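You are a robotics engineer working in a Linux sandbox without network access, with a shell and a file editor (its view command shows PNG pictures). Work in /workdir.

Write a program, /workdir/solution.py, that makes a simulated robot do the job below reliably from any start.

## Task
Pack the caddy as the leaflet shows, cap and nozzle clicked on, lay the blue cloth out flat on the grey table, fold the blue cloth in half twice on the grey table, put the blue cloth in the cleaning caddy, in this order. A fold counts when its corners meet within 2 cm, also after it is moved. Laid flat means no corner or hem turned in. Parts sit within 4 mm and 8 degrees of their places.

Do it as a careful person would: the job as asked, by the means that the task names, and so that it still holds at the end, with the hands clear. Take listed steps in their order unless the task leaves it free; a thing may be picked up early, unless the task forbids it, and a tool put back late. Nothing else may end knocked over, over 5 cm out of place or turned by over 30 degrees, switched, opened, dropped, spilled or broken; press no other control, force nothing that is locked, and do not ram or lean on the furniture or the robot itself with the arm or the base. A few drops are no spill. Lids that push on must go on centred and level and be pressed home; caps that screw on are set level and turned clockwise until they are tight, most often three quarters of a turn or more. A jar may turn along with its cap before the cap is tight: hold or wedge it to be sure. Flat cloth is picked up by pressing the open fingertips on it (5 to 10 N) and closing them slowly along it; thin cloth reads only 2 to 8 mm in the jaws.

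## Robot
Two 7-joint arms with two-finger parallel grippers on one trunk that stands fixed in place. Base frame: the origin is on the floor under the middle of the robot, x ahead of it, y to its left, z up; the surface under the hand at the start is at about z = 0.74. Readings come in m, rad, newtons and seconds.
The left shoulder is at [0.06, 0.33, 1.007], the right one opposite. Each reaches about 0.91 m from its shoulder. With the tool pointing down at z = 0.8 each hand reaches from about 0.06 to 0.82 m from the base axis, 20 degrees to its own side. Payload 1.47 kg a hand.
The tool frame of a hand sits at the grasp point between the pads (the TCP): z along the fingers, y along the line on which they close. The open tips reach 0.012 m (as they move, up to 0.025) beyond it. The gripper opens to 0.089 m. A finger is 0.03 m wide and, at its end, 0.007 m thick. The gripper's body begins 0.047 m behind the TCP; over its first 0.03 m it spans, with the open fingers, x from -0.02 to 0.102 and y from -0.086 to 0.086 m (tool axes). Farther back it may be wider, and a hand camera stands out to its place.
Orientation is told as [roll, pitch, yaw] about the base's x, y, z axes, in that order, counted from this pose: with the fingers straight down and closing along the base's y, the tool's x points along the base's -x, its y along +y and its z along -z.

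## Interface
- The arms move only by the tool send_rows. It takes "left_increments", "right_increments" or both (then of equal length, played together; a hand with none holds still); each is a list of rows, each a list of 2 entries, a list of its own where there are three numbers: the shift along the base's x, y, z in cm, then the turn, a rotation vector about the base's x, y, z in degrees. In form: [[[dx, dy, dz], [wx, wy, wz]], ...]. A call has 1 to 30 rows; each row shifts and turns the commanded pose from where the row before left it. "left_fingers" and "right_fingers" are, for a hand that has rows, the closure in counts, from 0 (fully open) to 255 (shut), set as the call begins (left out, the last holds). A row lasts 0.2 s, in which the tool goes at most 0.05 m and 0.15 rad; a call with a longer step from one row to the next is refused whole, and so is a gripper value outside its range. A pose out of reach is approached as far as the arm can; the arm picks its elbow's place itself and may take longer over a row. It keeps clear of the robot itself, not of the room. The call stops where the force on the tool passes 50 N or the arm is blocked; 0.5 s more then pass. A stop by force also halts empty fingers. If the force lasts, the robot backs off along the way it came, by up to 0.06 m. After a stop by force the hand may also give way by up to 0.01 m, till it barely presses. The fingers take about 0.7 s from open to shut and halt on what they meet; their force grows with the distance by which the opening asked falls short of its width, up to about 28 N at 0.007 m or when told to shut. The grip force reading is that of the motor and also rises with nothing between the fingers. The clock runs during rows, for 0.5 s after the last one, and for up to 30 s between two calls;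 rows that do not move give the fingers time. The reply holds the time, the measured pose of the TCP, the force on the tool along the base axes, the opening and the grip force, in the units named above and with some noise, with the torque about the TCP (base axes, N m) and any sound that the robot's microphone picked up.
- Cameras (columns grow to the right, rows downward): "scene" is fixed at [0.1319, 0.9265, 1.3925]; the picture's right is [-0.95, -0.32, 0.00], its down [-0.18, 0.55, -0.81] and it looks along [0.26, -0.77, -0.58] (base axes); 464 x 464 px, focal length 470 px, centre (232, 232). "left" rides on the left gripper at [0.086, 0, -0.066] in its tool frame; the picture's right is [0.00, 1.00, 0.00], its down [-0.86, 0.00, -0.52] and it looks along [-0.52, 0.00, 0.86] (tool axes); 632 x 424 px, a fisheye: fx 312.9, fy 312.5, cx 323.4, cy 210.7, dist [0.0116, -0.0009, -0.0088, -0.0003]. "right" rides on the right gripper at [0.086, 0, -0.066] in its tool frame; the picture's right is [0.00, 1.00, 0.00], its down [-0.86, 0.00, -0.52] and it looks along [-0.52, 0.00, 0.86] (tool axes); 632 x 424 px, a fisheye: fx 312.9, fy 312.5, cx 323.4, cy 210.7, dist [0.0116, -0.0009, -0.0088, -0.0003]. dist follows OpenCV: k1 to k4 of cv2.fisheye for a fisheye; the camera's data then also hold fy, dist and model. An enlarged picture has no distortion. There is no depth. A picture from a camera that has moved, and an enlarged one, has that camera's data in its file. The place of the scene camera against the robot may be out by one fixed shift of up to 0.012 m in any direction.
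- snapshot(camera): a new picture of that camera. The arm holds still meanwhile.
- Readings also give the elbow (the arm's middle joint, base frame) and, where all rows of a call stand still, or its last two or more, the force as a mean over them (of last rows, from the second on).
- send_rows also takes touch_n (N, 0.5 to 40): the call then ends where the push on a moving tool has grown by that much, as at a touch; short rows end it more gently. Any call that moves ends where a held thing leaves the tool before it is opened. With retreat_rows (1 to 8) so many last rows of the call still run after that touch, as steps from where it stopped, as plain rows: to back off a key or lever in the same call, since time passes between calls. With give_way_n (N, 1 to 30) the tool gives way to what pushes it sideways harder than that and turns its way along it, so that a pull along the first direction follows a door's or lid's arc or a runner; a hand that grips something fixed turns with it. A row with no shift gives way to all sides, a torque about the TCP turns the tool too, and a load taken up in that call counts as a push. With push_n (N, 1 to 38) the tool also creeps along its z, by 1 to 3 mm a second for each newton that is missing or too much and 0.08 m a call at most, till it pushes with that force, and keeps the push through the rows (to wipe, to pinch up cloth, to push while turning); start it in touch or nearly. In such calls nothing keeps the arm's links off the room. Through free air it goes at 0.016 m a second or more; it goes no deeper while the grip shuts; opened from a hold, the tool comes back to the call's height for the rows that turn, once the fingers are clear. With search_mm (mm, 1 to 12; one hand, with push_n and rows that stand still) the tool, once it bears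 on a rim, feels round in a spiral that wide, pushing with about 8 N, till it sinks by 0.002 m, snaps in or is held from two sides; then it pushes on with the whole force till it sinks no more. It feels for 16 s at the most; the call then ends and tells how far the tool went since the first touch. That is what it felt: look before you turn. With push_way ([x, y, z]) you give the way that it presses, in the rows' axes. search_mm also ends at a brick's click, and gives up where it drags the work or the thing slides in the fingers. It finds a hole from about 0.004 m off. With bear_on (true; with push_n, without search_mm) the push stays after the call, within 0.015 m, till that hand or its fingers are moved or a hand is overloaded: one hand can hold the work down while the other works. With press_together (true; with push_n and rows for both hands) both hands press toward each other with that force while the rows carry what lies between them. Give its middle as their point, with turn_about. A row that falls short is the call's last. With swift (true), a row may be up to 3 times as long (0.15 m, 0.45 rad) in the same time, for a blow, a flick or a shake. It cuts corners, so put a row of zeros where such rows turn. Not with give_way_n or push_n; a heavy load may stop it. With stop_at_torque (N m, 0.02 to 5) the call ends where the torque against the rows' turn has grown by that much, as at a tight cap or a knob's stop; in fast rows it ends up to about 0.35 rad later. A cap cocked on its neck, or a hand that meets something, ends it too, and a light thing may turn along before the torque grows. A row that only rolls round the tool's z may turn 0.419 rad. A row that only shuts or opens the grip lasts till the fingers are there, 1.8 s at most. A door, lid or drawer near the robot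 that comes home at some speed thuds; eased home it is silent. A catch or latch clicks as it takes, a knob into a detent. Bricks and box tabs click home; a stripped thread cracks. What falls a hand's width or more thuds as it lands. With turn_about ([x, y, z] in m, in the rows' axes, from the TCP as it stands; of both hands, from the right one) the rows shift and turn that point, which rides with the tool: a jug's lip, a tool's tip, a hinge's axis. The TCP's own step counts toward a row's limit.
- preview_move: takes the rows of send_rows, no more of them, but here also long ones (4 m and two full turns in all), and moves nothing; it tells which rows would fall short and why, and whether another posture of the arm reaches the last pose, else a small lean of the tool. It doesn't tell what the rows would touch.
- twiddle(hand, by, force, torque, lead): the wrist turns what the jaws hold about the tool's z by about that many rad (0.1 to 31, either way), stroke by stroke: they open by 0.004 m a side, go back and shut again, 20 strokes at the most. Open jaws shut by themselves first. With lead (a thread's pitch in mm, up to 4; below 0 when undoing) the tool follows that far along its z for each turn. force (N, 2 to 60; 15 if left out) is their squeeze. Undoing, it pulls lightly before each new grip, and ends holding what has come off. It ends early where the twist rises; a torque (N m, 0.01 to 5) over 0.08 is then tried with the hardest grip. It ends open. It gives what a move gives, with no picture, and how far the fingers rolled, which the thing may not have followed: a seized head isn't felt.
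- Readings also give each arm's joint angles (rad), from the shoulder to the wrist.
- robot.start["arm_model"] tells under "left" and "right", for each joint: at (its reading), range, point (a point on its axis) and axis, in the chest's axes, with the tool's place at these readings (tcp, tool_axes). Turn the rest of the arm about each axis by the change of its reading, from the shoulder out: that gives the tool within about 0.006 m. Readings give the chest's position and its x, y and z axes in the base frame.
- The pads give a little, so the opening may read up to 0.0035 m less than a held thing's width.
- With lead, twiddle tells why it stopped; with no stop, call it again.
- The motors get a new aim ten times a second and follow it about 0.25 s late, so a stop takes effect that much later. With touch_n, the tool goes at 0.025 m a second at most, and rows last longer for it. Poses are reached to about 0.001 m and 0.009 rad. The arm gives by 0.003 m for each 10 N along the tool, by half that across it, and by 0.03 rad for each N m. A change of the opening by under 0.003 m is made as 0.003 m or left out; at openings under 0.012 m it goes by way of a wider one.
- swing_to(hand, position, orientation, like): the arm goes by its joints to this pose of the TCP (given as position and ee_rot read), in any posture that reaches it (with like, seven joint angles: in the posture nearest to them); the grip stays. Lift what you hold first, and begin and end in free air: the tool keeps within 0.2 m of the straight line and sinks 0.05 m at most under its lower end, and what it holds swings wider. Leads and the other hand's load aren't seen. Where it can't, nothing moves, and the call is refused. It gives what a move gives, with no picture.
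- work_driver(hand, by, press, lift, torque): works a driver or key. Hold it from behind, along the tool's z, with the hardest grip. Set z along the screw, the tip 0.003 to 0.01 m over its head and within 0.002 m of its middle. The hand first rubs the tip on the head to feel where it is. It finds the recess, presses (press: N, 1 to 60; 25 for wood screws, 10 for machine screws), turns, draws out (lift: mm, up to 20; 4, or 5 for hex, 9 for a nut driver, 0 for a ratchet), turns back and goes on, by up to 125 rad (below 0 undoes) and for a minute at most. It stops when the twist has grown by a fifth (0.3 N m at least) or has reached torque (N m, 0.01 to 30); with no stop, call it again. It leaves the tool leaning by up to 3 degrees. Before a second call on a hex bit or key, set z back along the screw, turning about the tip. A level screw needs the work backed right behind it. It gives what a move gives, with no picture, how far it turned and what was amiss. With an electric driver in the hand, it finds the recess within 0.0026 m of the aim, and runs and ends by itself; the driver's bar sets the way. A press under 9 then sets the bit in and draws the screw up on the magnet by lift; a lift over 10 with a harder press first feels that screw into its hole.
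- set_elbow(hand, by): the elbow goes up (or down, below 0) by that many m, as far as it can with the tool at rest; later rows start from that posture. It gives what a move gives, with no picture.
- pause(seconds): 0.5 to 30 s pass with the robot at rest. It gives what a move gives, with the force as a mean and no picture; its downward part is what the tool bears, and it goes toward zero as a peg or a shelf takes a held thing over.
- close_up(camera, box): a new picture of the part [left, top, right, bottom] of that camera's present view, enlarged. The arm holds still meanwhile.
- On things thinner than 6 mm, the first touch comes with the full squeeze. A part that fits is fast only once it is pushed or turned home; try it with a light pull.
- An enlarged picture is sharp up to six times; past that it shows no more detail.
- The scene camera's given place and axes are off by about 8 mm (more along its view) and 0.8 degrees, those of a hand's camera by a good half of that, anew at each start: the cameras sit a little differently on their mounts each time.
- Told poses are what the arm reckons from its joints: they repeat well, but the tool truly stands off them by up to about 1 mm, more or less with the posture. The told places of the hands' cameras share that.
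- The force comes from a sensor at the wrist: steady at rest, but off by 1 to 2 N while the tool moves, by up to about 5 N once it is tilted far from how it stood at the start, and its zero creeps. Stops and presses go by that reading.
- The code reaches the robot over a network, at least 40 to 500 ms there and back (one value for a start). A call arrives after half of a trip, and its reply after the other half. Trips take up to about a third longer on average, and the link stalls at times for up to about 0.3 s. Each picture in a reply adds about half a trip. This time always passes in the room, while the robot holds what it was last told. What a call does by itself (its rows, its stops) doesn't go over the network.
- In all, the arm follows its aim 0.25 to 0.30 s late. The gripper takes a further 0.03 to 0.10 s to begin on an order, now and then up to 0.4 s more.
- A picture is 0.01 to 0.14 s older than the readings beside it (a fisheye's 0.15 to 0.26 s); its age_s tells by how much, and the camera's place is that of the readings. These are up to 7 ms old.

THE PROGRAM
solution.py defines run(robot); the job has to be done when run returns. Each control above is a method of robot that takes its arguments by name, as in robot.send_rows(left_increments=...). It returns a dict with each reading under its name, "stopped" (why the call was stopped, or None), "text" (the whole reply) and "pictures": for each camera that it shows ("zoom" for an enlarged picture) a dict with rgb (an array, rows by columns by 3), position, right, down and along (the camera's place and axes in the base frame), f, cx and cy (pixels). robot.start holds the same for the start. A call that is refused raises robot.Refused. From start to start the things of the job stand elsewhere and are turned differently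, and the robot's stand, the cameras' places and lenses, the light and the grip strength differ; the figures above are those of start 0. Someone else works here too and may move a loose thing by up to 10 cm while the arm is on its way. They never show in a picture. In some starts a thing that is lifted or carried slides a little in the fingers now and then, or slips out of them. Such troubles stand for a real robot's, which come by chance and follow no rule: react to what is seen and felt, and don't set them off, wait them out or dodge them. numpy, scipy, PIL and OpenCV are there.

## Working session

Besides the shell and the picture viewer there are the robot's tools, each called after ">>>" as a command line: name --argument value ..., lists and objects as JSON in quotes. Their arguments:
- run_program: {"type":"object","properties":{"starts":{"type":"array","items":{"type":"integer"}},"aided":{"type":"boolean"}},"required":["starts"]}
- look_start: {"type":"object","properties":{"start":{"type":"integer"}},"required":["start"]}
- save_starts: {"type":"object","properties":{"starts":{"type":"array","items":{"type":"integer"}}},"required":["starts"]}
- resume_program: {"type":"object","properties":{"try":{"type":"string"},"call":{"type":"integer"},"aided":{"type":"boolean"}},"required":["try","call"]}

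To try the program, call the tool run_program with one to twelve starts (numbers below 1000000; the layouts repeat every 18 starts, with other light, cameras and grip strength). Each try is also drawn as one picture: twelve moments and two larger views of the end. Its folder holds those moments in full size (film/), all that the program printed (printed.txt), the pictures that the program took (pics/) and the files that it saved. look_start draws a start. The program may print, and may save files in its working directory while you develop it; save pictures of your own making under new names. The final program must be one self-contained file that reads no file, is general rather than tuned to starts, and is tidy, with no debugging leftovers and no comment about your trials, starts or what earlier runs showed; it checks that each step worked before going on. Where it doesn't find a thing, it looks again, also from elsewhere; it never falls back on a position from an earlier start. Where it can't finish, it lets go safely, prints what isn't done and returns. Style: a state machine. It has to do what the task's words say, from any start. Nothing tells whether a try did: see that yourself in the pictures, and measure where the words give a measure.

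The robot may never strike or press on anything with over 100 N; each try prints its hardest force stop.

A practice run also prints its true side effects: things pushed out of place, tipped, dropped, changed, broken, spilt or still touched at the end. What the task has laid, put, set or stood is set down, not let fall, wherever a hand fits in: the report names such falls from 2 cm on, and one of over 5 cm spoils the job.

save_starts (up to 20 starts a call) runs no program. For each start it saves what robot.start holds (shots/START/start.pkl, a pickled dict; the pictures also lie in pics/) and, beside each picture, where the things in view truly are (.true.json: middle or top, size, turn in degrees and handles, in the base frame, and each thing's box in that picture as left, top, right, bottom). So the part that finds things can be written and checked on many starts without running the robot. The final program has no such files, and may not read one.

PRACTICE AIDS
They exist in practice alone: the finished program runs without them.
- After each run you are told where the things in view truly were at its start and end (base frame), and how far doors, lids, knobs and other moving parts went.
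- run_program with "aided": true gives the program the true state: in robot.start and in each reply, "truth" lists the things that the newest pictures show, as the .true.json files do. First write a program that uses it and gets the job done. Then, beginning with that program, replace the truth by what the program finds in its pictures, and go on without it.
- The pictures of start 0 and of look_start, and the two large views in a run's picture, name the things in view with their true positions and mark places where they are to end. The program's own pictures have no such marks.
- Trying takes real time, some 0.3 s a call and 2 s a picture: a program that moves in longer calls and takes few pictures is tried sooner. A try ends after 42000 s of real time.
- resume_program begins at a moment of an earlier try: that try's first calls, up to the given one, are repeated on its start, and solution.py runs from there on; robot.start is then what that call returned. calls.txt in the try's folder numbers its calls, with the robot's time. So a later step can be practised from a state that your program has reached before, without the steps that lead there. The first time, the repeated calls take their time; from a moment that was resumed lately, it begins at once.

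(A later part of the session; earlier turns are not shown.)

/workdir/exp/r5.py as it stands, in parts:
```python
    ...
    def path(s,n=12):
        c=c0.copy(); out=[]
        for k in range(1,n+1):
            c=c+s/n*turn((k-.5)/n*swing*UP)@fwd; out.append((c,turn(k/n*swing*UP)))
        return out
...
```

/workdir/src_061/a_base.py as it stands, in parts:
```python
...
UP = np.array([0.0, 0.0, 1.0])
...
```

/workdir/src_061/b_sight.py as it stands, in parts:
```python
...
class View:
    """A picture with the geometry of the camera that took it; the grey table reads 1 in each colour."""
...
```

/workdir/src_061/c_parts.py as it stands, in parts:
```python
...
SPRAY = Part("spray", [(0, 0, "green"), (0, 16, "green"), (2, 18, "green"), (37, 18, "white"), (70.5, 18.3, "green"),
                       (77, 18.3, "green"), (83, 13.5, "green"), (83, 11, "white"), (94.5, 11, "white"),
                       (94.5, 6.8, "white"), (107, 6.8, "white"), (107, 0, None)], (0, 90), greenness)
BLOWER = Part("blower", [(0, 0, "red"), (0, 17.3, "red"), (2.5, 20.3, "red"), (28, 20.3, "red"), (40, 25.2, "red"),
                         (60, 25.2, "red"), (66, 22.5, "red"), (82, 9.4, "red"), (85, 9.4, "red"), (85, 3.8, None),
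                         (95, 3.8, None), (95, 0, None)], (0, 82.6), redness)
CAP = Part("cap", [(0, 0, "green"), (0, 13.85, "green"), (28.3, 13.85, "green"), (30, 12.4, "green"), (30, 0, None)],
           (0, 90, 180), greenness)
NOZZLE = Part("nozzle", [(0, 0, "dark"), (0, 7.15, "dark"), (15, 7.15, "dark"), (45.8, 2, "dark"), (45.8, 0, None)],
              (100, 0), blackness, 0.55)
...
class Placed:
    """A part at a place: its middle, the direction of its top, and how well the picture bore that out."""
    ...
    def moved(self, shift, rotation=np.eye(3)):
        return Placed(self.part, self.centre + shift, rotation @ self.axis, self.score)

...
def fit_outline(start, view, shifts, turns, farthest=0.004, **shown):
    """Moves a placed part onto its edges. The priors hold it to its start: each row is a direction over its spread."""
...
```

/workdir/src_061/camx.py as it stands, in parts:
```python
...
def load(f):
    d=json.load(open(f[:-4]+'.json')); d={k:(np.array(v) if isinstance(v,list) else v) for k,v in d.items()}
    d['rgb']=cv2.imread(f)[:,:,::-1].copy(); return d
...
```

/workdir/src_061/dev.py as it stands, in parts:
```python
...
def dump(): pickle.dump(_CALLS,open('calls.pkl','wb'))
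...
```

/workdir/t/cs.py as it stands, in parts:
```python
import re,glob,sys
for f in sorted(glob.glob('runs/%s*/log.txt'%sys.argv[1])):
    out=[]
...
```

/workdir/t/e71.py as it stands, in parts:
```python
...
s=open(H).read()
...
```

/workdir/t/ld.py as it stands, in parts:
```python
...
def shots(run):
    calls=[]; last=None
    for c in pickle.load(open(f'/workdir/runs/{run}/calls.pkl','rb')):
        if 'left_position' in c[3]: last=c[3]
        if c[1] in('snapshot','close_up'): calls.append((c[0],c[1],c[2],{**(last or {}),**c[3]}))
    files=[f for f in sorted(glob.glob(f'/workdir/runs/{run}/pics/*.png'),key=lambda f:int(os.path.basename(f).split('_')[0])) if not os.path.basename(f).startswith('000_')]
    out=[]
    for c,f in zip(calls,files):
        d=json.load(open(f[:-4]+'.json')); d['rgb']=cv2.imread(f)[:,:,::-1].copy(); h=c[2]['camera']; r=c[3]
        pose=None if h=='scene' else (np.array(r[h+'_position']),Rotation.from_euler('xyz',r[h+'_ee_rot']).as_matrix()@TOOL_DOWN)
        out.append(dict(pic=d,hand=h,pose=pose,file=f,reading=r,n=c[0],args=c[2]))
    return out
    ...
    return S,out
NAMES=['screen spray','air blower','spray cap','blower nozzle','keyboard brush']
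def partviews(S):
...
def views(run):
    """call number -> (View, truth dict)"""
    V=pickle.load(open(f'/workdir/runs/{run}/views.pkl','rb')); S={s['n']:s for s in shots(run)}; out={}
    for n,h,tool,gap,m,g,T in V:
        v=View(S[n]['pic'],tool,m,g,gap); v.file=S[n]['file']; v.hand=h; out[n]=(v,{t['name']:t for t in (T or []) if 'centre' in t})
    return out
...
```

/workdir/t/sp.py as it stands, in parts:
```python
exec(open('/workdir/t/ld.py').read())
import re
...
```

View /workdir/v/a.png

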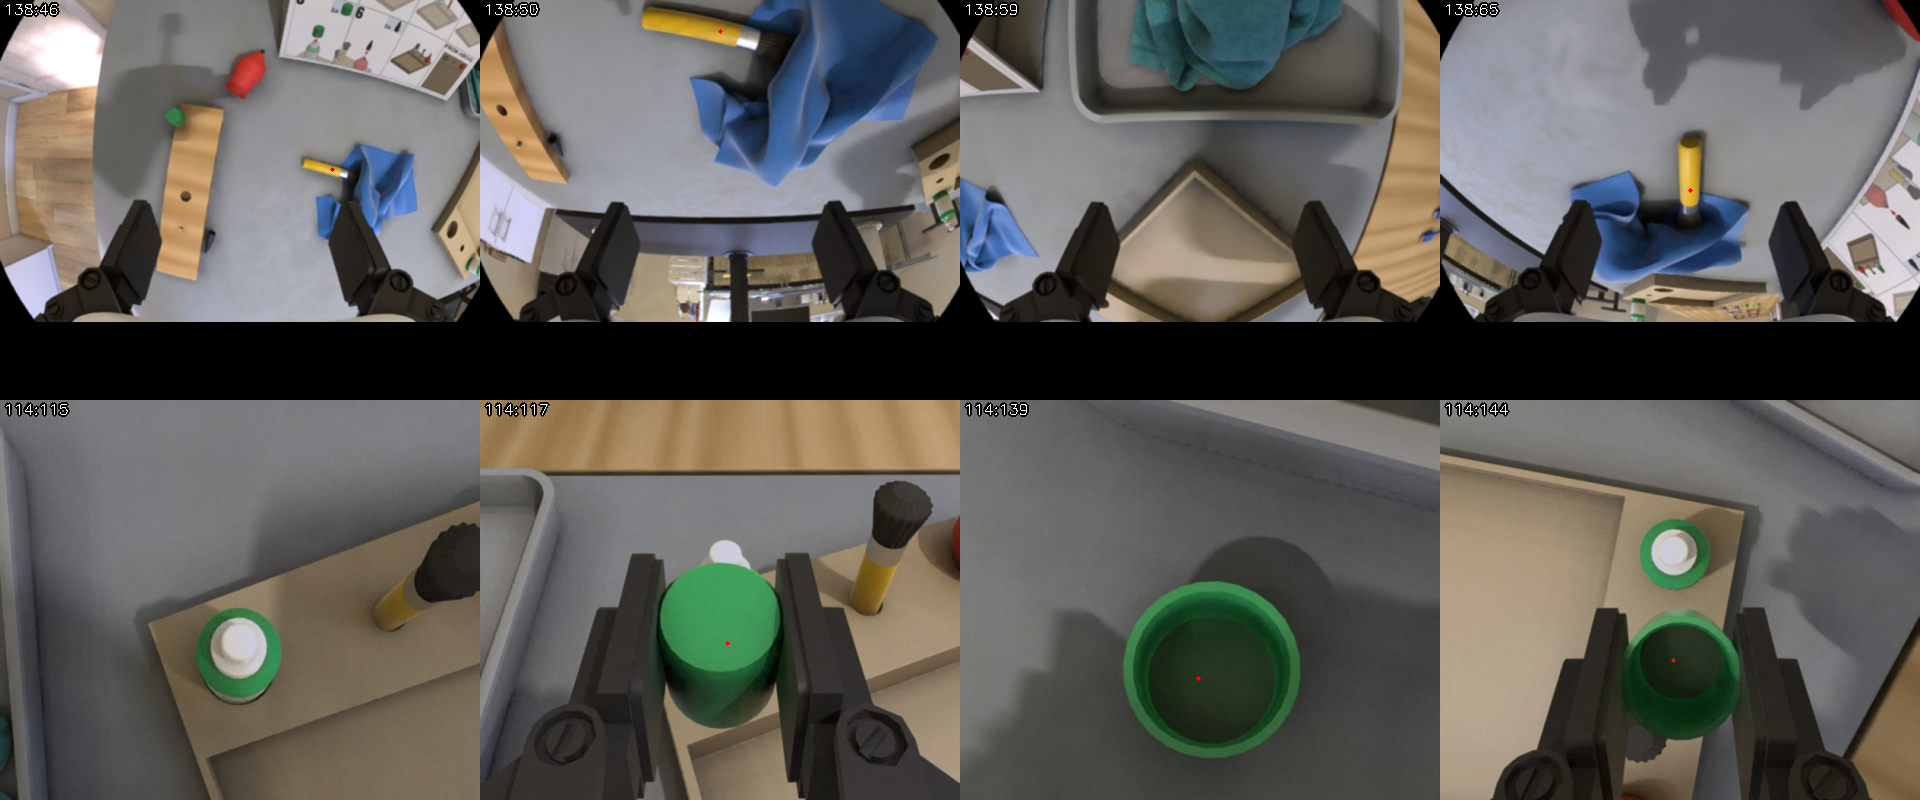

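```bash
cd /workdir && cat src/b_sight.py | sed -n 1,135p; for r in 045 047 048 049 055 059 060 061 062; do echo -n "$r: "; ls -d runs/${r}_* | while read d; do [ -f $d/views.pkl ] && [ $(ls $d/pics 2>/dev/null | wc -l) -gt 20 ] && echo -n "${d##*start} "; done; echo; done
```

```text
# ---------------------------------------------------------------- the cameras

class View:
    """A picture with the geometry of the camera that took it; the grey table reads 1 in each colour."""

    def __init__(self, picture, tool=None, mount=np.zeros(6), grey=np.ones(3), gap=FULL_GAP):
        self.rgb = cv2.GaussianBlur(np.float32(picture["rgb"]), (0, 0), 0.7) / np.float32(grey)
        self.origin = np.array(picture["position"], float)
        self.axes = np.array([picture["right"], picture["down"], picture["along"]], float)
        self.centre = np.array([picture["cx"], picture["cy"]], float)
        self.focal = np.array([picture["f"], picture.get("fy", picture["f"])], float)
        self.fisheye = np.array(picture["dist"], float) if picture.get("model") == "fisheye" else None
        self.size = np.array(self.rgb.shape[1::-1])
        self.tool, self.gap = tool, gap
        if tool is not None:
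            self.origin = self.origin + tool[1] @ mount[:3]
            self.axes = self.axes @ turn(tool[1] @ mount[3:]).T

    def bend(self, theta):
        return theta * np.polyval(np.r_[self.fisheye[::-1], 1.0], theta ** 2)

    def pixels(self, points):
        q = (np.asarray(points, float) - self.origin) @ self.axes.T
        if self.fisheye is None:
            flat = q[..., :2] / np.maximum(q[..., 2:], 1e-3)
        else:
            radius = np.maximum(np.linalg.norm(q[..., :2], axis=-1, keepdims=True), 1e-9)
            flat = q[..., :2] / radius * self.bend(np.minimum(np.arctan2(radius, q[..., 2:]), 1.45))
        return self.centre + self.focal * flat

    def rays(self, pixels):
        flat = (np.asarray(pixels, float) - self.centre) / self.focal
        if self.fisheye is not None:
            radius = np.maximum(np.linalg.norm(flat, axis=-1, keepdims=True), 1e-9)
            theta = radius.copy()
            for _ in range(4):
                theta += radius - self.bend(theta)
            flat = flat / radius * np.tan(np.minimum(theta, 1.5))
        return unit(np.concatenate([flat, np.ones_like(flat[..., :1])], axis=-1) @ self.axes)

    def on_level(self, pixels, z):
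        rays = self.rays(pixels)
        return self.origin + rays * ((z - self.origin[2]) / np.minimum(rays[..., 2:], -1e-3))

    def sample(self, image, points):
        """The image's values where the points appear; not a number outside the picture."""
        pixels = np.float32(self.pixels(points))
        grid = pixels.reshape(-1, pixels.shape[-2], 2)
        values = cv2.remap(np.float32(image), grid[..., 0], grid[..., 1], cv2.INTER_LINEAR,
                           borderMode=cv2.BORDER_CONSTANT, borderValue=[np.nan] * 4)
        return values.reshape(pixels.shape[:-1] + image.shape[2:])

    def grain(self, point):
        """The width of a pixel at that point."""
        return float(np.linalg.norm(point - self.origin) / self.focal[0])

    @cached_property
    def hsv(self):
        return cv2.cvtColor(self.rgb, cv2.COLOR_RGB2HSV)

    def coloured(self, name):
        hue, saturation, value = cv2.split(self.hsv)
        metre = self.focal[0] / max(self.origin[2] - 0.8, 0.08)
        if name == "dark":
            around = cv2.morphologyEx(value, cv2.MORPH_CLOSE, np.ones((int(0.035 * metre),) * 2))
            limit = 0.52 * np.minimum(around, 1.15 * np.median(value[self.on_table | (value > 0.5)]))
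            return (value < limit) & (saturation * value < 0.09) & self.on_table
        if name == "white":
            around = cv2.morphologyEx(value, cv2.MORPH_OPEN, np.ones((int(0.04 * metre),) * 2))
            warm = (hue > 15) & (hue < 65) & (saturation > 0.08) & (value > 0.6)
            return (saturation < 0.24) & (warm | (value > 1.2 * np.maximum(around, 0.85)))
        (low, high), (pale, strong) = COLOURS[name]
        return ((hue - low) % 360 < high - low) & (saturation > pale) & (saturation < strong) & (value > 0.15)

    @cached_property
    def on_table(self):
        """Where the picture looks at the part of the table that the job is done on."""
        coarse = np.dstack(np.meshgrid(*(np.arange(1.5, length, 4) for length in self.size)))
        x, y, _ = cv2.split(cv2.resize(np.float32(self.on_level(coarse, TABLE)), tuple(self.size)))
        return (x > NEAR_EDGE + 0.002) & (x < FAR_EDGE) & (np.abs(y) < 0.72)

    @cached_property
    def fingers(self):
        """Where the hand's own fingers and body stand in the picture."""
        mask = np.zeros(self.rgb.shape[:2], np.uint8)
        if self.tool is None:
            return mask > 0
        tip, inner = tip_length(self.gap), self.gap / 2
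        boxes = [((inner, inner + 0.009), (tip - 0.042, tip)), ((inner, inner + 0.036), (tip - 0.075, tip - 0.04))]
        for side, (ys, zs) in product((-1, 1), boxes):
            corners = np.array(list(product((-0.016, 0.016), side * np.array(ys), zs)))
            pixels = self.pixels(self.tool[0] + corners @ self.tool[1].T)
            cv2.fillConvexPoly(mask, cv2.convexHull(np.int32(np.clip(pixels, -5000, 5000))), 1)
        return mask > 0


COLOURS = {"green": ((105, 158), (0.17, 1.1)), "red": ((-12, 14), (0.5, 1.1)), "blue": ((203, 235), (0.3, 1.1)),
           "tan": ((27, 46), (0.2, 0.44)), "wood": ((22, 64), (0.3, 0.75)), "yellow": ((37, 52), (0.72, 1.1))}


def table_grey(view):
    """The colour that the bare table has in a picture taken from above it."""
    rgb = view.rgb[40:260, 120:-120].reshape(-1, 3)
    plain = rgb[(rgb.min(1) > 0.74 * rgb.max(1)) & (rgb.max(1) > 60)]
    chroma = plain / plain.sum(1, keepdims=True)
    off = np.linalg.norm(chroma - np.median(chroma, 0), axis=1)
    return np.median(plain[off <= np.median(off)], 0)


def across_view(view, points, tangents, outward):
    """Normals of edges as the camera sees them, to the side of outward."""
    normals = unit(np.cross(tangents, points - view.origin))
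    return normals * np.sign((normals * outward).sum(-1, keepdims=True))


def edge_offsets(view, image, points, normals, reach):
    """How far along each normal the image falls most steeply, and by how much over three pixels."""
    grain = view.grain(points.mean(0))
    count = int(np.clip(2 * reach / grain, 8, 60))
    steps = np.linspace(-reach, reach, count + 1)
    probes = points[:, None] + steps[:, None] * normals[:, None]
    half = max(1.5 * grain, reach / count) * normals[:, None]
    fall = np.nan_to_num(view.sample(image, probes - half) - view.sample(image, probes + half))
    best = (fall * (1 - 0.4 * (steps / reach) ** 2)).argmax(1)
    rows, inner = np.arange(len(points)), np.clip(best, 1, count - 1)
    before, peak, after = fall[rows, inner - 1], fall[rows, inner], fall[rows, inner + 1]
    fine = np.clip((before - after) / np.minimum(2 * (before - 2 * peak + after), -1e-6), -1, 1)
    return steps[inner] + fine * (steps[1] - steps[0]), np.where(best == inner, peak, 0.0)


def edge_equations(view, image, points, normals, pivot, reach, contrast=0.06):
    """Linear equations for the shift and turn that take a model's edges onto the picture's."""
    offsets, fall = edge_offsets(view, image, points, normals, reach)
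045: 36 38 39 40 42 44 47 48 50 51 52 53 
047: 54 55 57 58 59 61 62 63 64 67 68 69 
048: 72 73 74 75 77 78 80 82 84 86 88 89 
049: 21 22 24 25 29 31 33 39 43 49 56 65 
055: 101 112 113 114 115 116 117 118 119 120 121 122 
059: 123 131 135 136 137 138 139 140 141 142 143 144 
060: 
061: 113 114 117 131 135 136 138 139 141 40 51 69 
062: 114 122 138 140 145 147 149 152 154 156 159 40 
```

```bash
cd /workdir && cat > t/hx.py <<'E'
# collect AIM_PART views (cap, nozzle, others) with nominal and truth -> t/held.pkl
exec(open('/workdir/t/ld.py').read())
import re
TN={'spray':'screen spray','blower':'air blower','cap':'spray cap','nozzle':'blower nozzle','brush':'keyboard brush'}
out=[]
for d in sorted(glob.glob('/workdir/runs/055_*')+glob.glob('/workdir/runs/059_*')+glob.glob('/workdir/runs/06[1-9]_*')):
    run=os.path.basename(d); s=open(d+'/log.txt').read()
    try: V=pickle.load(open(d+'/views.pkl','rb'))
    except Exception: continue
    files=[f for f in sorted(glob.glob(d+'/pics/*.png'),key=lambda f:int(os.path.basename(f).split('_')[0])) if not os.path.basename(f).startswith('000_')]
    ns=[c[0] for c in pickle.load(open(d+'/calls.pkl','rb')) if c[1] in('snapshot','close_up')]; F=dict(zip(ns,files))
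    for m in re.finditer(r'#(\d+) t=\S+ real=\S+ AIM_PART (\w+).*\n(?:.*TEXT.*\n)*\s+held nominal \w+ s1.00 \[([^\]]*)\] t(\S+).*\| fit \w+ s(\S+) ',s):
        n,name=int(m.group(1))+1,m.group(2); v=[x for x in V if x[0]==n]
        if not v or n not in F: continue
        _,h,tool,gap,mo,g,T=v[0]; t=[t for t in T or [] if t['name']==TN[name] and 'centre' in t]
        out.append(dict(run=run,n=n,name=name,file=F[n],tool=tool,gap=gap,mount=mo,grey=g,nominal=np.array(m.group(3).split(),float),tilt=float(m.group(4)),score=float(m.group(5)),truth=t[0] if t else None))
pickle.dump(out,open('/workdir/t/held.pkl','wb')); print(len(out))
for name in TN:
    o=[x for x in out if x['name']==name]; print(name,len(o),'scores',np.percentile([x['score'] for x in o],[0,10,25,50]).round(2))
    for x in o:
        if x['truth'] is None: print('   no truth',x['run'],x['score']); continue
        e=(np.array(x['truth']['centre'])-x['nominal'])@x['tool'][1]*1000
        if np.linalg.norm(e)>4 or x['score']<.45: print('  ',x['run'][1:].replace('_start','_'),x['n'],'s',x['score'],'slid',e.round(0),'tilt',x['tilt'],x['truth']['tilt'])
E
python3 t/hx.py
```

```text
225
spray 47 scores [0.   0.16 0.42 0.61]
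   55_115 20 s 0.39 slid [-2.  1.  4.] tilt 0.4 0
   55_118 32 s 0.37 slid [-8.  0.  6.] tilt 0.2 0
   55_120 21 s 0.15 slid [ 2. -1.  3.] tilt 0.3 2
   55_122 31 s 0.0 slid [-4.  0.  7.] tilt 0.2 2
   59_123 24 s 0.42 slid [-2. -0.  1.] tilt 0.4 0
   59_131 26 s 0.31 slid [-4. -0.  7.] tilt 0.1 0
   59_137 28 s 0.06 slid [-3.  1.  4.] tilt 0.1 0
   59_143 26 s 0.0 slid [-7. -1.  7.] tilt 0.2 3
   59_144 26 s 0.43 slid [-1.  0.  1.] tilt 0.1 0
   61_51 24 s 0.42 slid [-1. -0.  3.] tilt 0.4 0
   61_69 24 s 0.16 slid [-1. -2.  0.] tilt 0.4 1
   62_152 24 s 0.44 slid [-2.  0. -0.] tilt 0.3 0
   62_154 38 s 0.03 slid [1. 0. 5.] tilt 0.3 1
   62_40 35 s 0.19 slid [-2.  0. 11.] tilt 0.2 1
blower 45 scores [0.01 0.09 0.14 0.24]
   55_101 91 s 0.32 slid [ 0. -1.  0.] tilt 0.2 1
   55_112 65 s 0.31 slid [ 1. -0.  1.] tilt 0.2 3
   55_113 53 s 0.27 slid [ 2. -1.  1.] tilt 0.4 1
   55_114 77 s 0.08 slid [-7. -0.  4.] tilt 0.2 6
   55_115 53 s 0.22 slid [1. 1. 0.] tilt 0.2 1
   55_116 61 s 0.11 slid [-1. -1.  0.] tilt 0.2 0
   55_117 53 s 0.37 slid [ 1. -1. -1.] tilt 0.2 1
   55_118 77 s 0.08 slid [-1. -0.  1.] tilt 0.2 1
   55_119 69 s 0.26 slid [-1.  0.  1.] tilt 0.3 1
   55_120 65 s 0.18 slid [-1.  0.  1.] tilt 0.2 0
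   55_121 66 s 0.39 slid [1. 0. 2.] tilt 0.3 0
   55_122 65 s 0.01 slid [-4. -1. -3.] tilt 0.3 5
   59_123 57 s 0.26 slid [ 3.  0. -3.] tilt 0.2 2
   59_131 61 s 0.28 slid [ 1. -1.  1.] tilt 0.1 0
   59_135 57 s 0.33 slid [2. 1. 1.] tilt 0.2 0
   59_137 76 s 0.16 slid [-4. -1.  2.] tilt 0.2 2
   59_138 72 s 0.14 slid [-1. -0.  1.] tilt 0.5 1
   59_140 70 s 0.1 slid [ 1. -0. -4.] tilt 0.4 0
   59_142 68 s 0.04 slid [-1. -0. -0.] tilt 0.5 1
   59_143 65 s 0.34 slid [ 3.  0. -0.] tilt 0.1 0
   59_144 61 s 0.3 slid [-0. -1. -0.] tilt 0.3 0
   61_113 59 s 0.19 slid [-0. -1.  2.] tilt 0.1 1
   61_117 57 s 0.14 slid [-0. -2. -0.] tilt 0.2 1
   61_131 59 s 0.34 slid [ 1. -0.  0.] tilt 0.3 0
   61_135 57 s 0.37 slid [2. 1. 0.] tilt 0.2 0
   61_136 85 s 0.16 slid [-1.  1.  1.] tilt 0.2 0
   61_138 77 s 0.16 slid [-1.  0.  1.] tilt 0.3 1
   61_139 106 s 0.28 slid [ 1. -0.  0.] tilt 0.3 0
   61_139 111 s 0.25 slid [ 0. -0.  0.] tilt 0.2 0
   61_141 64 s 0.27 slid [1. 0. 1.] tilt 0.2 0
   61_141 68 s 0.29 slid [0. 1. 1.] tilt 0.4 1
   61_40 68 s 0.31 slid [ 2. -1.  1.] tilt 0.1 1
   61_51 58 s 0.37 slid [2. 0. 2.] tilt 0.2 0
   61_69 56 s 0.31 slid [2. 1. 0.] tilt 0.1 4
   62_114 82 s 0.14 slid [-4. -1.  4.] tilt 0.5 1
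   62_122 76 s 0.13 slid [-3. -0. -2.] tilt 0.3 4
   62_140 70 s 0.1 slid [ 2. -1. -3.] tilt 0.3 0
   62_145 80 s 0.11 slid [-1. -0.  0.] tilt 0.2 0
   62_147 59 s 0.24 slid [1. 0. 0.] tilt 0.3 0
   62_149 59 s 0.16 slid [-3. -0.  3.] tilt 0.3 0
   62_152 69 s 0.09 slid [-0.  1.  0.] tilt 0.3 1
   62_154 84 s 0.13 slid [-1. -1.  1.] tilt 0.4 1
   62_156 70 s 0.17 slid [-2.  0.  1.] tilt 0.0 1
   62_159 69 s 0.33 slid [ 1. -0. -0.] tilt 0.2 0
   62_40 70 s 0.35 slid [ 2. -1. -0.] tilt 0.3 1
cap 45 scores [0.09 0.32 0.5  0.62]
   55_114 112 s 0.27 slid [ 0. -0. -2.] tilt 0.0 1
   55_116 91 s 0.29 slid [-2.  0.  1.] tilt 0.1 0
   55_117 72 s 0.19 slid [-1. -0. -0.] tilt 0.3 1
   55_118 111 s 0.39 slid [-1.  1.  0.] tilt 0.7 1
   59_123 80 s 0.6 slid [ 2. -0. -4.] tilt 0.1 5
   59_143 104 s 0.38 slid [-1.  0.  0.] tilt 0.3 4
   61_117 79 s 0.36 slid [-1.  1. -0.] tilt 0.1 0
   62_114 117 s 0.09 slid [ 0.  0. -6.] tilt 0.2 2
   62_149 80 s 0.27 slid [-0. -0.  0.] tilt 0.3 0
nozzle 42 scores [0.03 0.09 0.13 0.19]
   55_101 172 s 0.27 slid [-3. -0. -1.] tilt 0.2 2
   55_112 133 s 0.26 slid [0. 1. 0.] tilt 0.6 1
   55_113 92 s 0.11 slid [-1.  0. -1.] tilt 0.4 1
   55_114 154 s 0.21 slid [ 4.  0. -1.] tilt 0.4 2
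   55_115 106 s 0.12 slid [ 1. -0.  1.] tilt 0.1 1
   55_116 128 s 0.18 slid [-0. -0.  0.] tilt 0.2 1
   55_117 94 s 0.19 slid [ 0.  1. -1.] tilt 0.4 1
   55_118 150 s 0.37 slid [1. 0. 1.] tilt 0.6 1
   55_119 133 s 0.16 slid [1. 0. 0.] tilt 0.5 1
   55_120 133 s 0.06 slid [-0.  0.  1.] tilt 0.4 1
   55_121 115 s 0.2 slid [1. 0. 0.] tilt 0.4 1
   59_123 121 s 0.37 slid [-2.  1.  2.] tilt 0.4 1
   59_131 110 s 0.22 slid [-0.  1.  1.] tilt 0.4 1
   59_135 99 s 0.19 slid [-1. -1. -0.] tilt 0.2 2
   59_137 141 s 0.24 slid [ 0. -0.  1.] tilt 0.5 5
   59_140 123 s 0.31 slid [ 1. -3.  0.] tilt 0.1 1
   59_142 141 s 0.19 slid [0. 0. 1.] tilt 0.2 1
   59_143 145 s 0.17 slid [1. 0. 1.] tilt 0.4 0
   59_144 117 s 0.23 slid [ 0. -0.  1.] tilt 0.5 1
   61_113 98 s 0.24 slid [-2. -1. -0.] tilt 0.3 1
   61_117 101 s 0.24 slid [ 0.  1. -1.] tilt 0.6 0
   61_131 98 s 0.19 slid [ 1.  1. -0.] tilt 0.3 1
   61_135 101 s 0.3 slid [-1. -1. -0.] tilt 0.6 1
   61_136 164 s 0.19 slid [ 0. -1.  1.] tilt 0.5 3
   61_138 135 s 0.23 slid [-0.  0.  1.] tilt 0.6 2
   61_139 169 s 0.11 slid [ 1. -0.  2.] tilt 0.3 4
   61_141 117 s 0.09 slid [ 1. -1.  0.] tilt 0.3 2
   61_40 159 s 0.13 slid [-2. -0.  5.] tilt 0.5 2
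   61_40 180 s 0.2 slid [-2. -0.  5.] tilt 0.5 2
   61_51 100 s 0.09 slid [1. 0. 3.] tilt 0.2 7
   61_69 98 s 0.11 slid [-1. -1.  3.] tilt 0.2 3
   62_122 144 s 0.07 slid [1. 0. 1.] tilt 0.2 1
   62_145 131 s 0.13 slid [3. 1. 1.] tilt 0.3 1
   62_147 111 s 0.14 slid [ 1. -0.  1.] tilt 0.3 1
   62_149 112 s 0.17 slid [-0. -0.  1.] tilt 0.7 1
   62_152 136 s 0.2 slid [ 0.  0. -0.] tilt 0.4 1
   62_154 146 s 0.22 slid [ 0. -1.  1.] tilt 0.3 2
   62_156 128 s 0.17 slid [0. 1. 1.] tilt 0.6 2
   62_159 112 s 0.19 slid [ 2.  0. -0.] tilt 0.4 1
   62_40 138 s 0.03 slid [1. 0. 1.] tilt 0.5 1
brush 46 scores [0. 0. 0. 0.]
   55_101 49 s 0.66 slid [-1. -0.  5.] tilt 0.2 5
   55_101 60 s 0.59 slid [ 2. -1.  6.] tilt 0.2 9
   55_113 35 s 0.0 slid [0. 0. 0.] tilt 0.3 0
   55_114 46 s 0.0 slid [-0. -1.  2.] tilt 0.1 0
   55_115 37 s 0.0 slid [1. 1. 1.] tilt 0.1 0
   55_116 34 s 0.0 slid [-1.  0.  0.] tilt 0.2 0
   55_117 36 s 0.0 slid [-0. -1. -1.] tilt 0.1 0
   55_118 51 s 0.0 slid [-1.  0.  1.] tilt 0.1 0
   55_119 39 s 0.0 slid [-0. -0. -0.] tilt 0.3 0
   55_120 37 s 0.0 slid [-1. -1. -0.] tilt 0.3 0
   55_121 50 s 0.0 slid [-1.  1.  1.] tilt 0.4 1
   55_122 50 s 0.0 slid [ 1.  0. -1.] tilt 0.2 0
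   59_123 40 s 0.0 slid [-0.  0.  1.] tilt 0.5 0
   59_131 43 s 0.0 slid [ 1. -0.  0.] tilt 0.2 0
   59_135 40 s 0.0 slid [-0.  0.  0.] tilt 0.1 0
   59_137 47 s 0.0 slid [1. 0. 1.] tilt 0.1 0
   59_138 44 s 0.0 slid [0. 0. 0.] tilt 0.3 0
   59_140 55 s 0.0 slid [ 1. -1. -2.] tilt 0.5 1
   59_142 41 s 0.0 slid [ 0.  0. -0.] tilt 0.2 0
   59_143 47 s 0.0 slid [-0. -0.  0.] tilt 0.2 0
   59_144 43 s 0.0 slid [ 0. -1. -1.] tilt 0.4 0
   61_113 41 s 0.0 slid [ 0. -0.  1.] tilt 0.1 0
   61_117 40 s 0.0 slid [-0. -1. -1.] tilt 0.2 0
   61_131 41 s 0.0 slid [-0. -0. -1.] tilt 0.1 0
   61_135 40 s 0.0 slid [-0.  0.  0.] tilt 0.2 0
   61_136 59 s 0.0 slid [ 1. -0.  0.] tilt 0.1 0
   61_136 63 s 0.0 slid [ 1. -0.  0.] tilt 0.2 0
   61_138 44 s 0.0 slid [-2.  0.  4.] tilt 0.2 0
   61_141 44 s 0.0 slid [-0.  1.  0.] tilt 0.2 0
   61_141 48 s 0.0 slid [-0.  1. -0.] tilt 0.1 0
   61_51 41 s 0.0 slid [ 0. -0.  2.] tilt 0.3 1
   61_69 40 s 0.0 slid [0. 0. 1.] tilt 0.1 0
   62_114 51 s 0.0 slid [ 2. -2.  0.] tilt 0.3 0
   62_140 55 s 0.0 slid [ 0. -1. -3.] tilt 0.3 0
   62_145 53 s 0.0 slid [ 0. -0. -0.] tilt 0.2 0
   62_147 41 s 0.0 slid [-0.  0.  0.] tilt 0.1 0
   62_149 41 s 0.0 slid [2. 1. 1.] tilt 0.1 0
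   62_152 40 s 0.0 slid [ 1. -0. -1.] tilt 0.1 0
   62_156 42 s 0.0 slid [-0.  1.  1.] tilt 0.1 0
```

```bash
cd /workdir && cat > t/hy.py <<'E'
exec(open('/workdir/t/ld.py').read())
H=pickle.load(open('/workdir/t/held.pkl','rb'))
def hv(x):
    d=json.load(open(x['file'][:-4]+'.json')); d['rgb']=cv2.imread(x['file'])[:,:,::-1].copy()
    return View(d,x['tool'],x['mount'],x['grey'],x['gap'])
def fit(start,v,sp=.0015,sy=.0002):
    R=v.tool[1]; turns=np.array([R[:,1]/.002,np.cross(start.axis,R[:,1])/.015])
    return fit_outline(start,v,R.T/[[sp],[sy],[sp]],turns)
E
cat > /tmp/a.py <<'E'
exec(open('/workdir/t/hy.py').read())
rng=np.random.default_rng(0)
for sy in (.0002,.0008):
  rows=[]; t0=time.time()
  for x in H:
    if x['name']!='cap' or x['truth'] is None or x['truth']['tilt']>90: continue
    v=hv(x); R=v.tool[1]; T=np.array(x['truth']['centre']); row=[]
    for k in range(3):
        a=rng.uniform(0,6.28); n=Placed(CAP,x['nominal']+(k>0)*.007*(np.cos(a)*R[:,0]+np.sin(a)*R[:,2]),UP)
        fs=[fit(n.moved(R@[dx,0,dz]),v,.003,sy) for dx in(-.005,0,.005) for dz in(-.005,0,.005)]
        b=max(fs,key=lambda f:f.score-15*np.linalg.norm(f.centre-n.centre)); row+=[b.score,1000*np.linalg.norm((b.centre-T)[:2])]
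    rows.append(row+[1000*np.linalg.norm((x['nominal']-T)[:2])])
  rows=np.array(rows); print('sy',sy,'t',(time.time()-t0)/len(rows)/3); print(np.percentile(rows,[0,10,50,90,100],axis=0).round(2))
E
python3 /tmp/a.py
```

```text
sy 0.0002 t 0.07450501124064128
[[ 0.23  0.05  0.27  0.07  0.26  0.07  0.  ]
 [ 0.48  0.26  0.43  0.22  0.43  0.23  0.25]
 [ 0.74  0.75  0.73  0.76  0.72  0.77  0.58]
 [ 0.93  1.53  0.92  1.8   0.92  1.82  2.03]
 [ 1.    3.77  1.    9.55  1.   13.68  6.11]]
sy 0.0008 t 0.07113530419089577
[[0.53 0.08 0.53 0.18 0.45 0.17 0.  ]
 [0.63 0.37 0.62 0.31 0.64 0.3  0.25]
 [0.77 0.77 0.77 0.75 0.76 0.75 0.58]
 [0.97 1.76 0.97 1.68 0.96 1.86 2.03]
 [1.   3.91 1.   3.09 1.   4.7  6.11]]
```

```bash
cd /workdir && cat > /tmp/a.py <<'E'
exec(open('/workdir/t/hy.py').read())
rng=np.random.default_rng(0)
for name,part in (('cap',CAP),('spray',SPRAY),('blower',BLOWER),('nozzle',NOZZLE)):
  rows=[]
  for x in H:
    if x['name']!=name or x['truth'] is None or x['truth']['tilt']>90: continue
    v=hv(x); R=v.tool[1]; T=np.array(x['truth']['centre']); row=[]
    for k in range(2):
        a=rng.uniform(0,6.28); n=Placed(part,x['nominal']+(k>0)*.006*(np.cos(a)*R[:,0]+np.sin(a)*R[:,2]),UP)
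        fs=[fit(n.moved(R@[dx,0,dz]),v,.003,.0008) for dx in(-.005,0,.005) for dz in(-.005,0,.005)]
        b=max(fs,key=lambda f:f.score-15*np.linalg.norm(f.centre-n.centre)); c=b.centre-R[:,1]*((b.centre-n.centre)@R[:,1]); row+=[b.score,1000*np.linalg.norm((c-T)[:2])]
    rows.append(row+[1000*np.linalg.norm((x['nominal']-T)[:2])])
  rows=np.array(rows); print(name,'score/err, perturbed score/err, nominal err'); print(np.percentile(rows,[10,50,90,100],axis=0).round(2).T.tolist())
  ok=rows[:,0]>.45; print('  accepted',ok.sum(),len(ok),'err',np.percentile(rows[ok,1],[50,90,100]).round(1) if ok.any() else '','nominal',np.percentile(rows[ok,4],[50,90,100]).round(1) if ok.any() else '')
E
python3 /tmp/a.py
```

```text
cap score/err, perturbed score/err, nominal err
[[0.63, 0.77, 0.97, 1.0], [0.19, 0.73, 1.57, 3.85], [0.62, 0.78, 0.97, 1.0], [0.27, 0.67, 1.68, 3.2], [0.25, 0.58, 2.03, 6.11]]
  accepted 44 44 err [0.7 1.6 3.9] nominal [0.6 2.  6.1]
spray score/err, perturbed score/err, nominal err
[[0.67, 0.79, 0.87, 1.0], [0.35, 0.87, 2.03, 5.4], [0.63, 0.78, 0.85, 0.89], [0.37, 0.85, 2.29, 4.96], [0.45, 1.1, 3.49, 4.92]]
  accepted 46 47 err [0.9 2.  5.4] nominal [1.1 3.6 4.9]
blower score/err, perturbed score/err, nominal err
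[[0.19, 0.34, 0.41, 0.52], [0.33, 0.89, 2.68, 4.85], [0.18, 0.33, 0.39, 0.52], [0.36, 0.88, 2.86, 6.96], [0.52, 1.08, 1.97, 3.72]]
  accepted 2 45 err [2.7 2.8 2.8] nominal [1.4 1.6 1.6]
nozzle score/err, perturbed score/err, nominal err
[[0.21, 0.33, 0.55, 0.69], [0.4, 2.92, 6.66, 7.67], [0.2, 0.29, 0.53, 0.71], [1.32, 4.83, 8.88, 12.76], [0.36, 0.82, 2.86, 5.03]]
  accepted 9 42 err [5.1 6.6 7. ] nominal [1.7 4.5 5. ]
```

```bash
cd /workdir && ls && wc -l src/* && cat mkf.sh mkp.sh
```

```text
__pycache__
exp
lc.sh
lg.sh
mk.sh
mkf.sh
mkp.sh
mkx.sh
mont.py
pics
runs
s2.sh
s3.sh
shots
solution.py
src
src_045
src_047
src_048
src_049
src_051
src_052
src_056
src_060
src_061
src_0800
src_1130
src_1600
start0
summ.sh
t
tab.py
v
   279 src/a_base.py
   255 src/b_sight.py
   450 src/c_parts.py
    14 src/camx.py
   141 src/d_room.py
    40 src/dev.py
    51 src/dev2.py
   183 src/e_plan.py
   431 src/f_cloth.py
   588 src/g_pack.py
   511 src/h_fold.py
    11 src/i_run.py
    57 src/xlib.py
  3011 total
#!/bin/bash
cd /workdir; cat src/a_base.py src/b_sight.py src/c_parts.py src/d_room.py src/e_plan.py src/f_cloth.py src/g_pack.py src/h_fold.py src/i_run.py > solution.py; python3 -m py_compile solution.py
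#!/bin/bash
cd /workdir; cat src/a_base.py src/b_*.py src/c_parts.py src/d_room.py src/e_*.py src/f_*.py src/g_*.py src/h_*.py src/i_run.py src/dev.py src/dev2.py "$@" 2>/dev/null > solution.py; python3 -m py_compile solution.py
```

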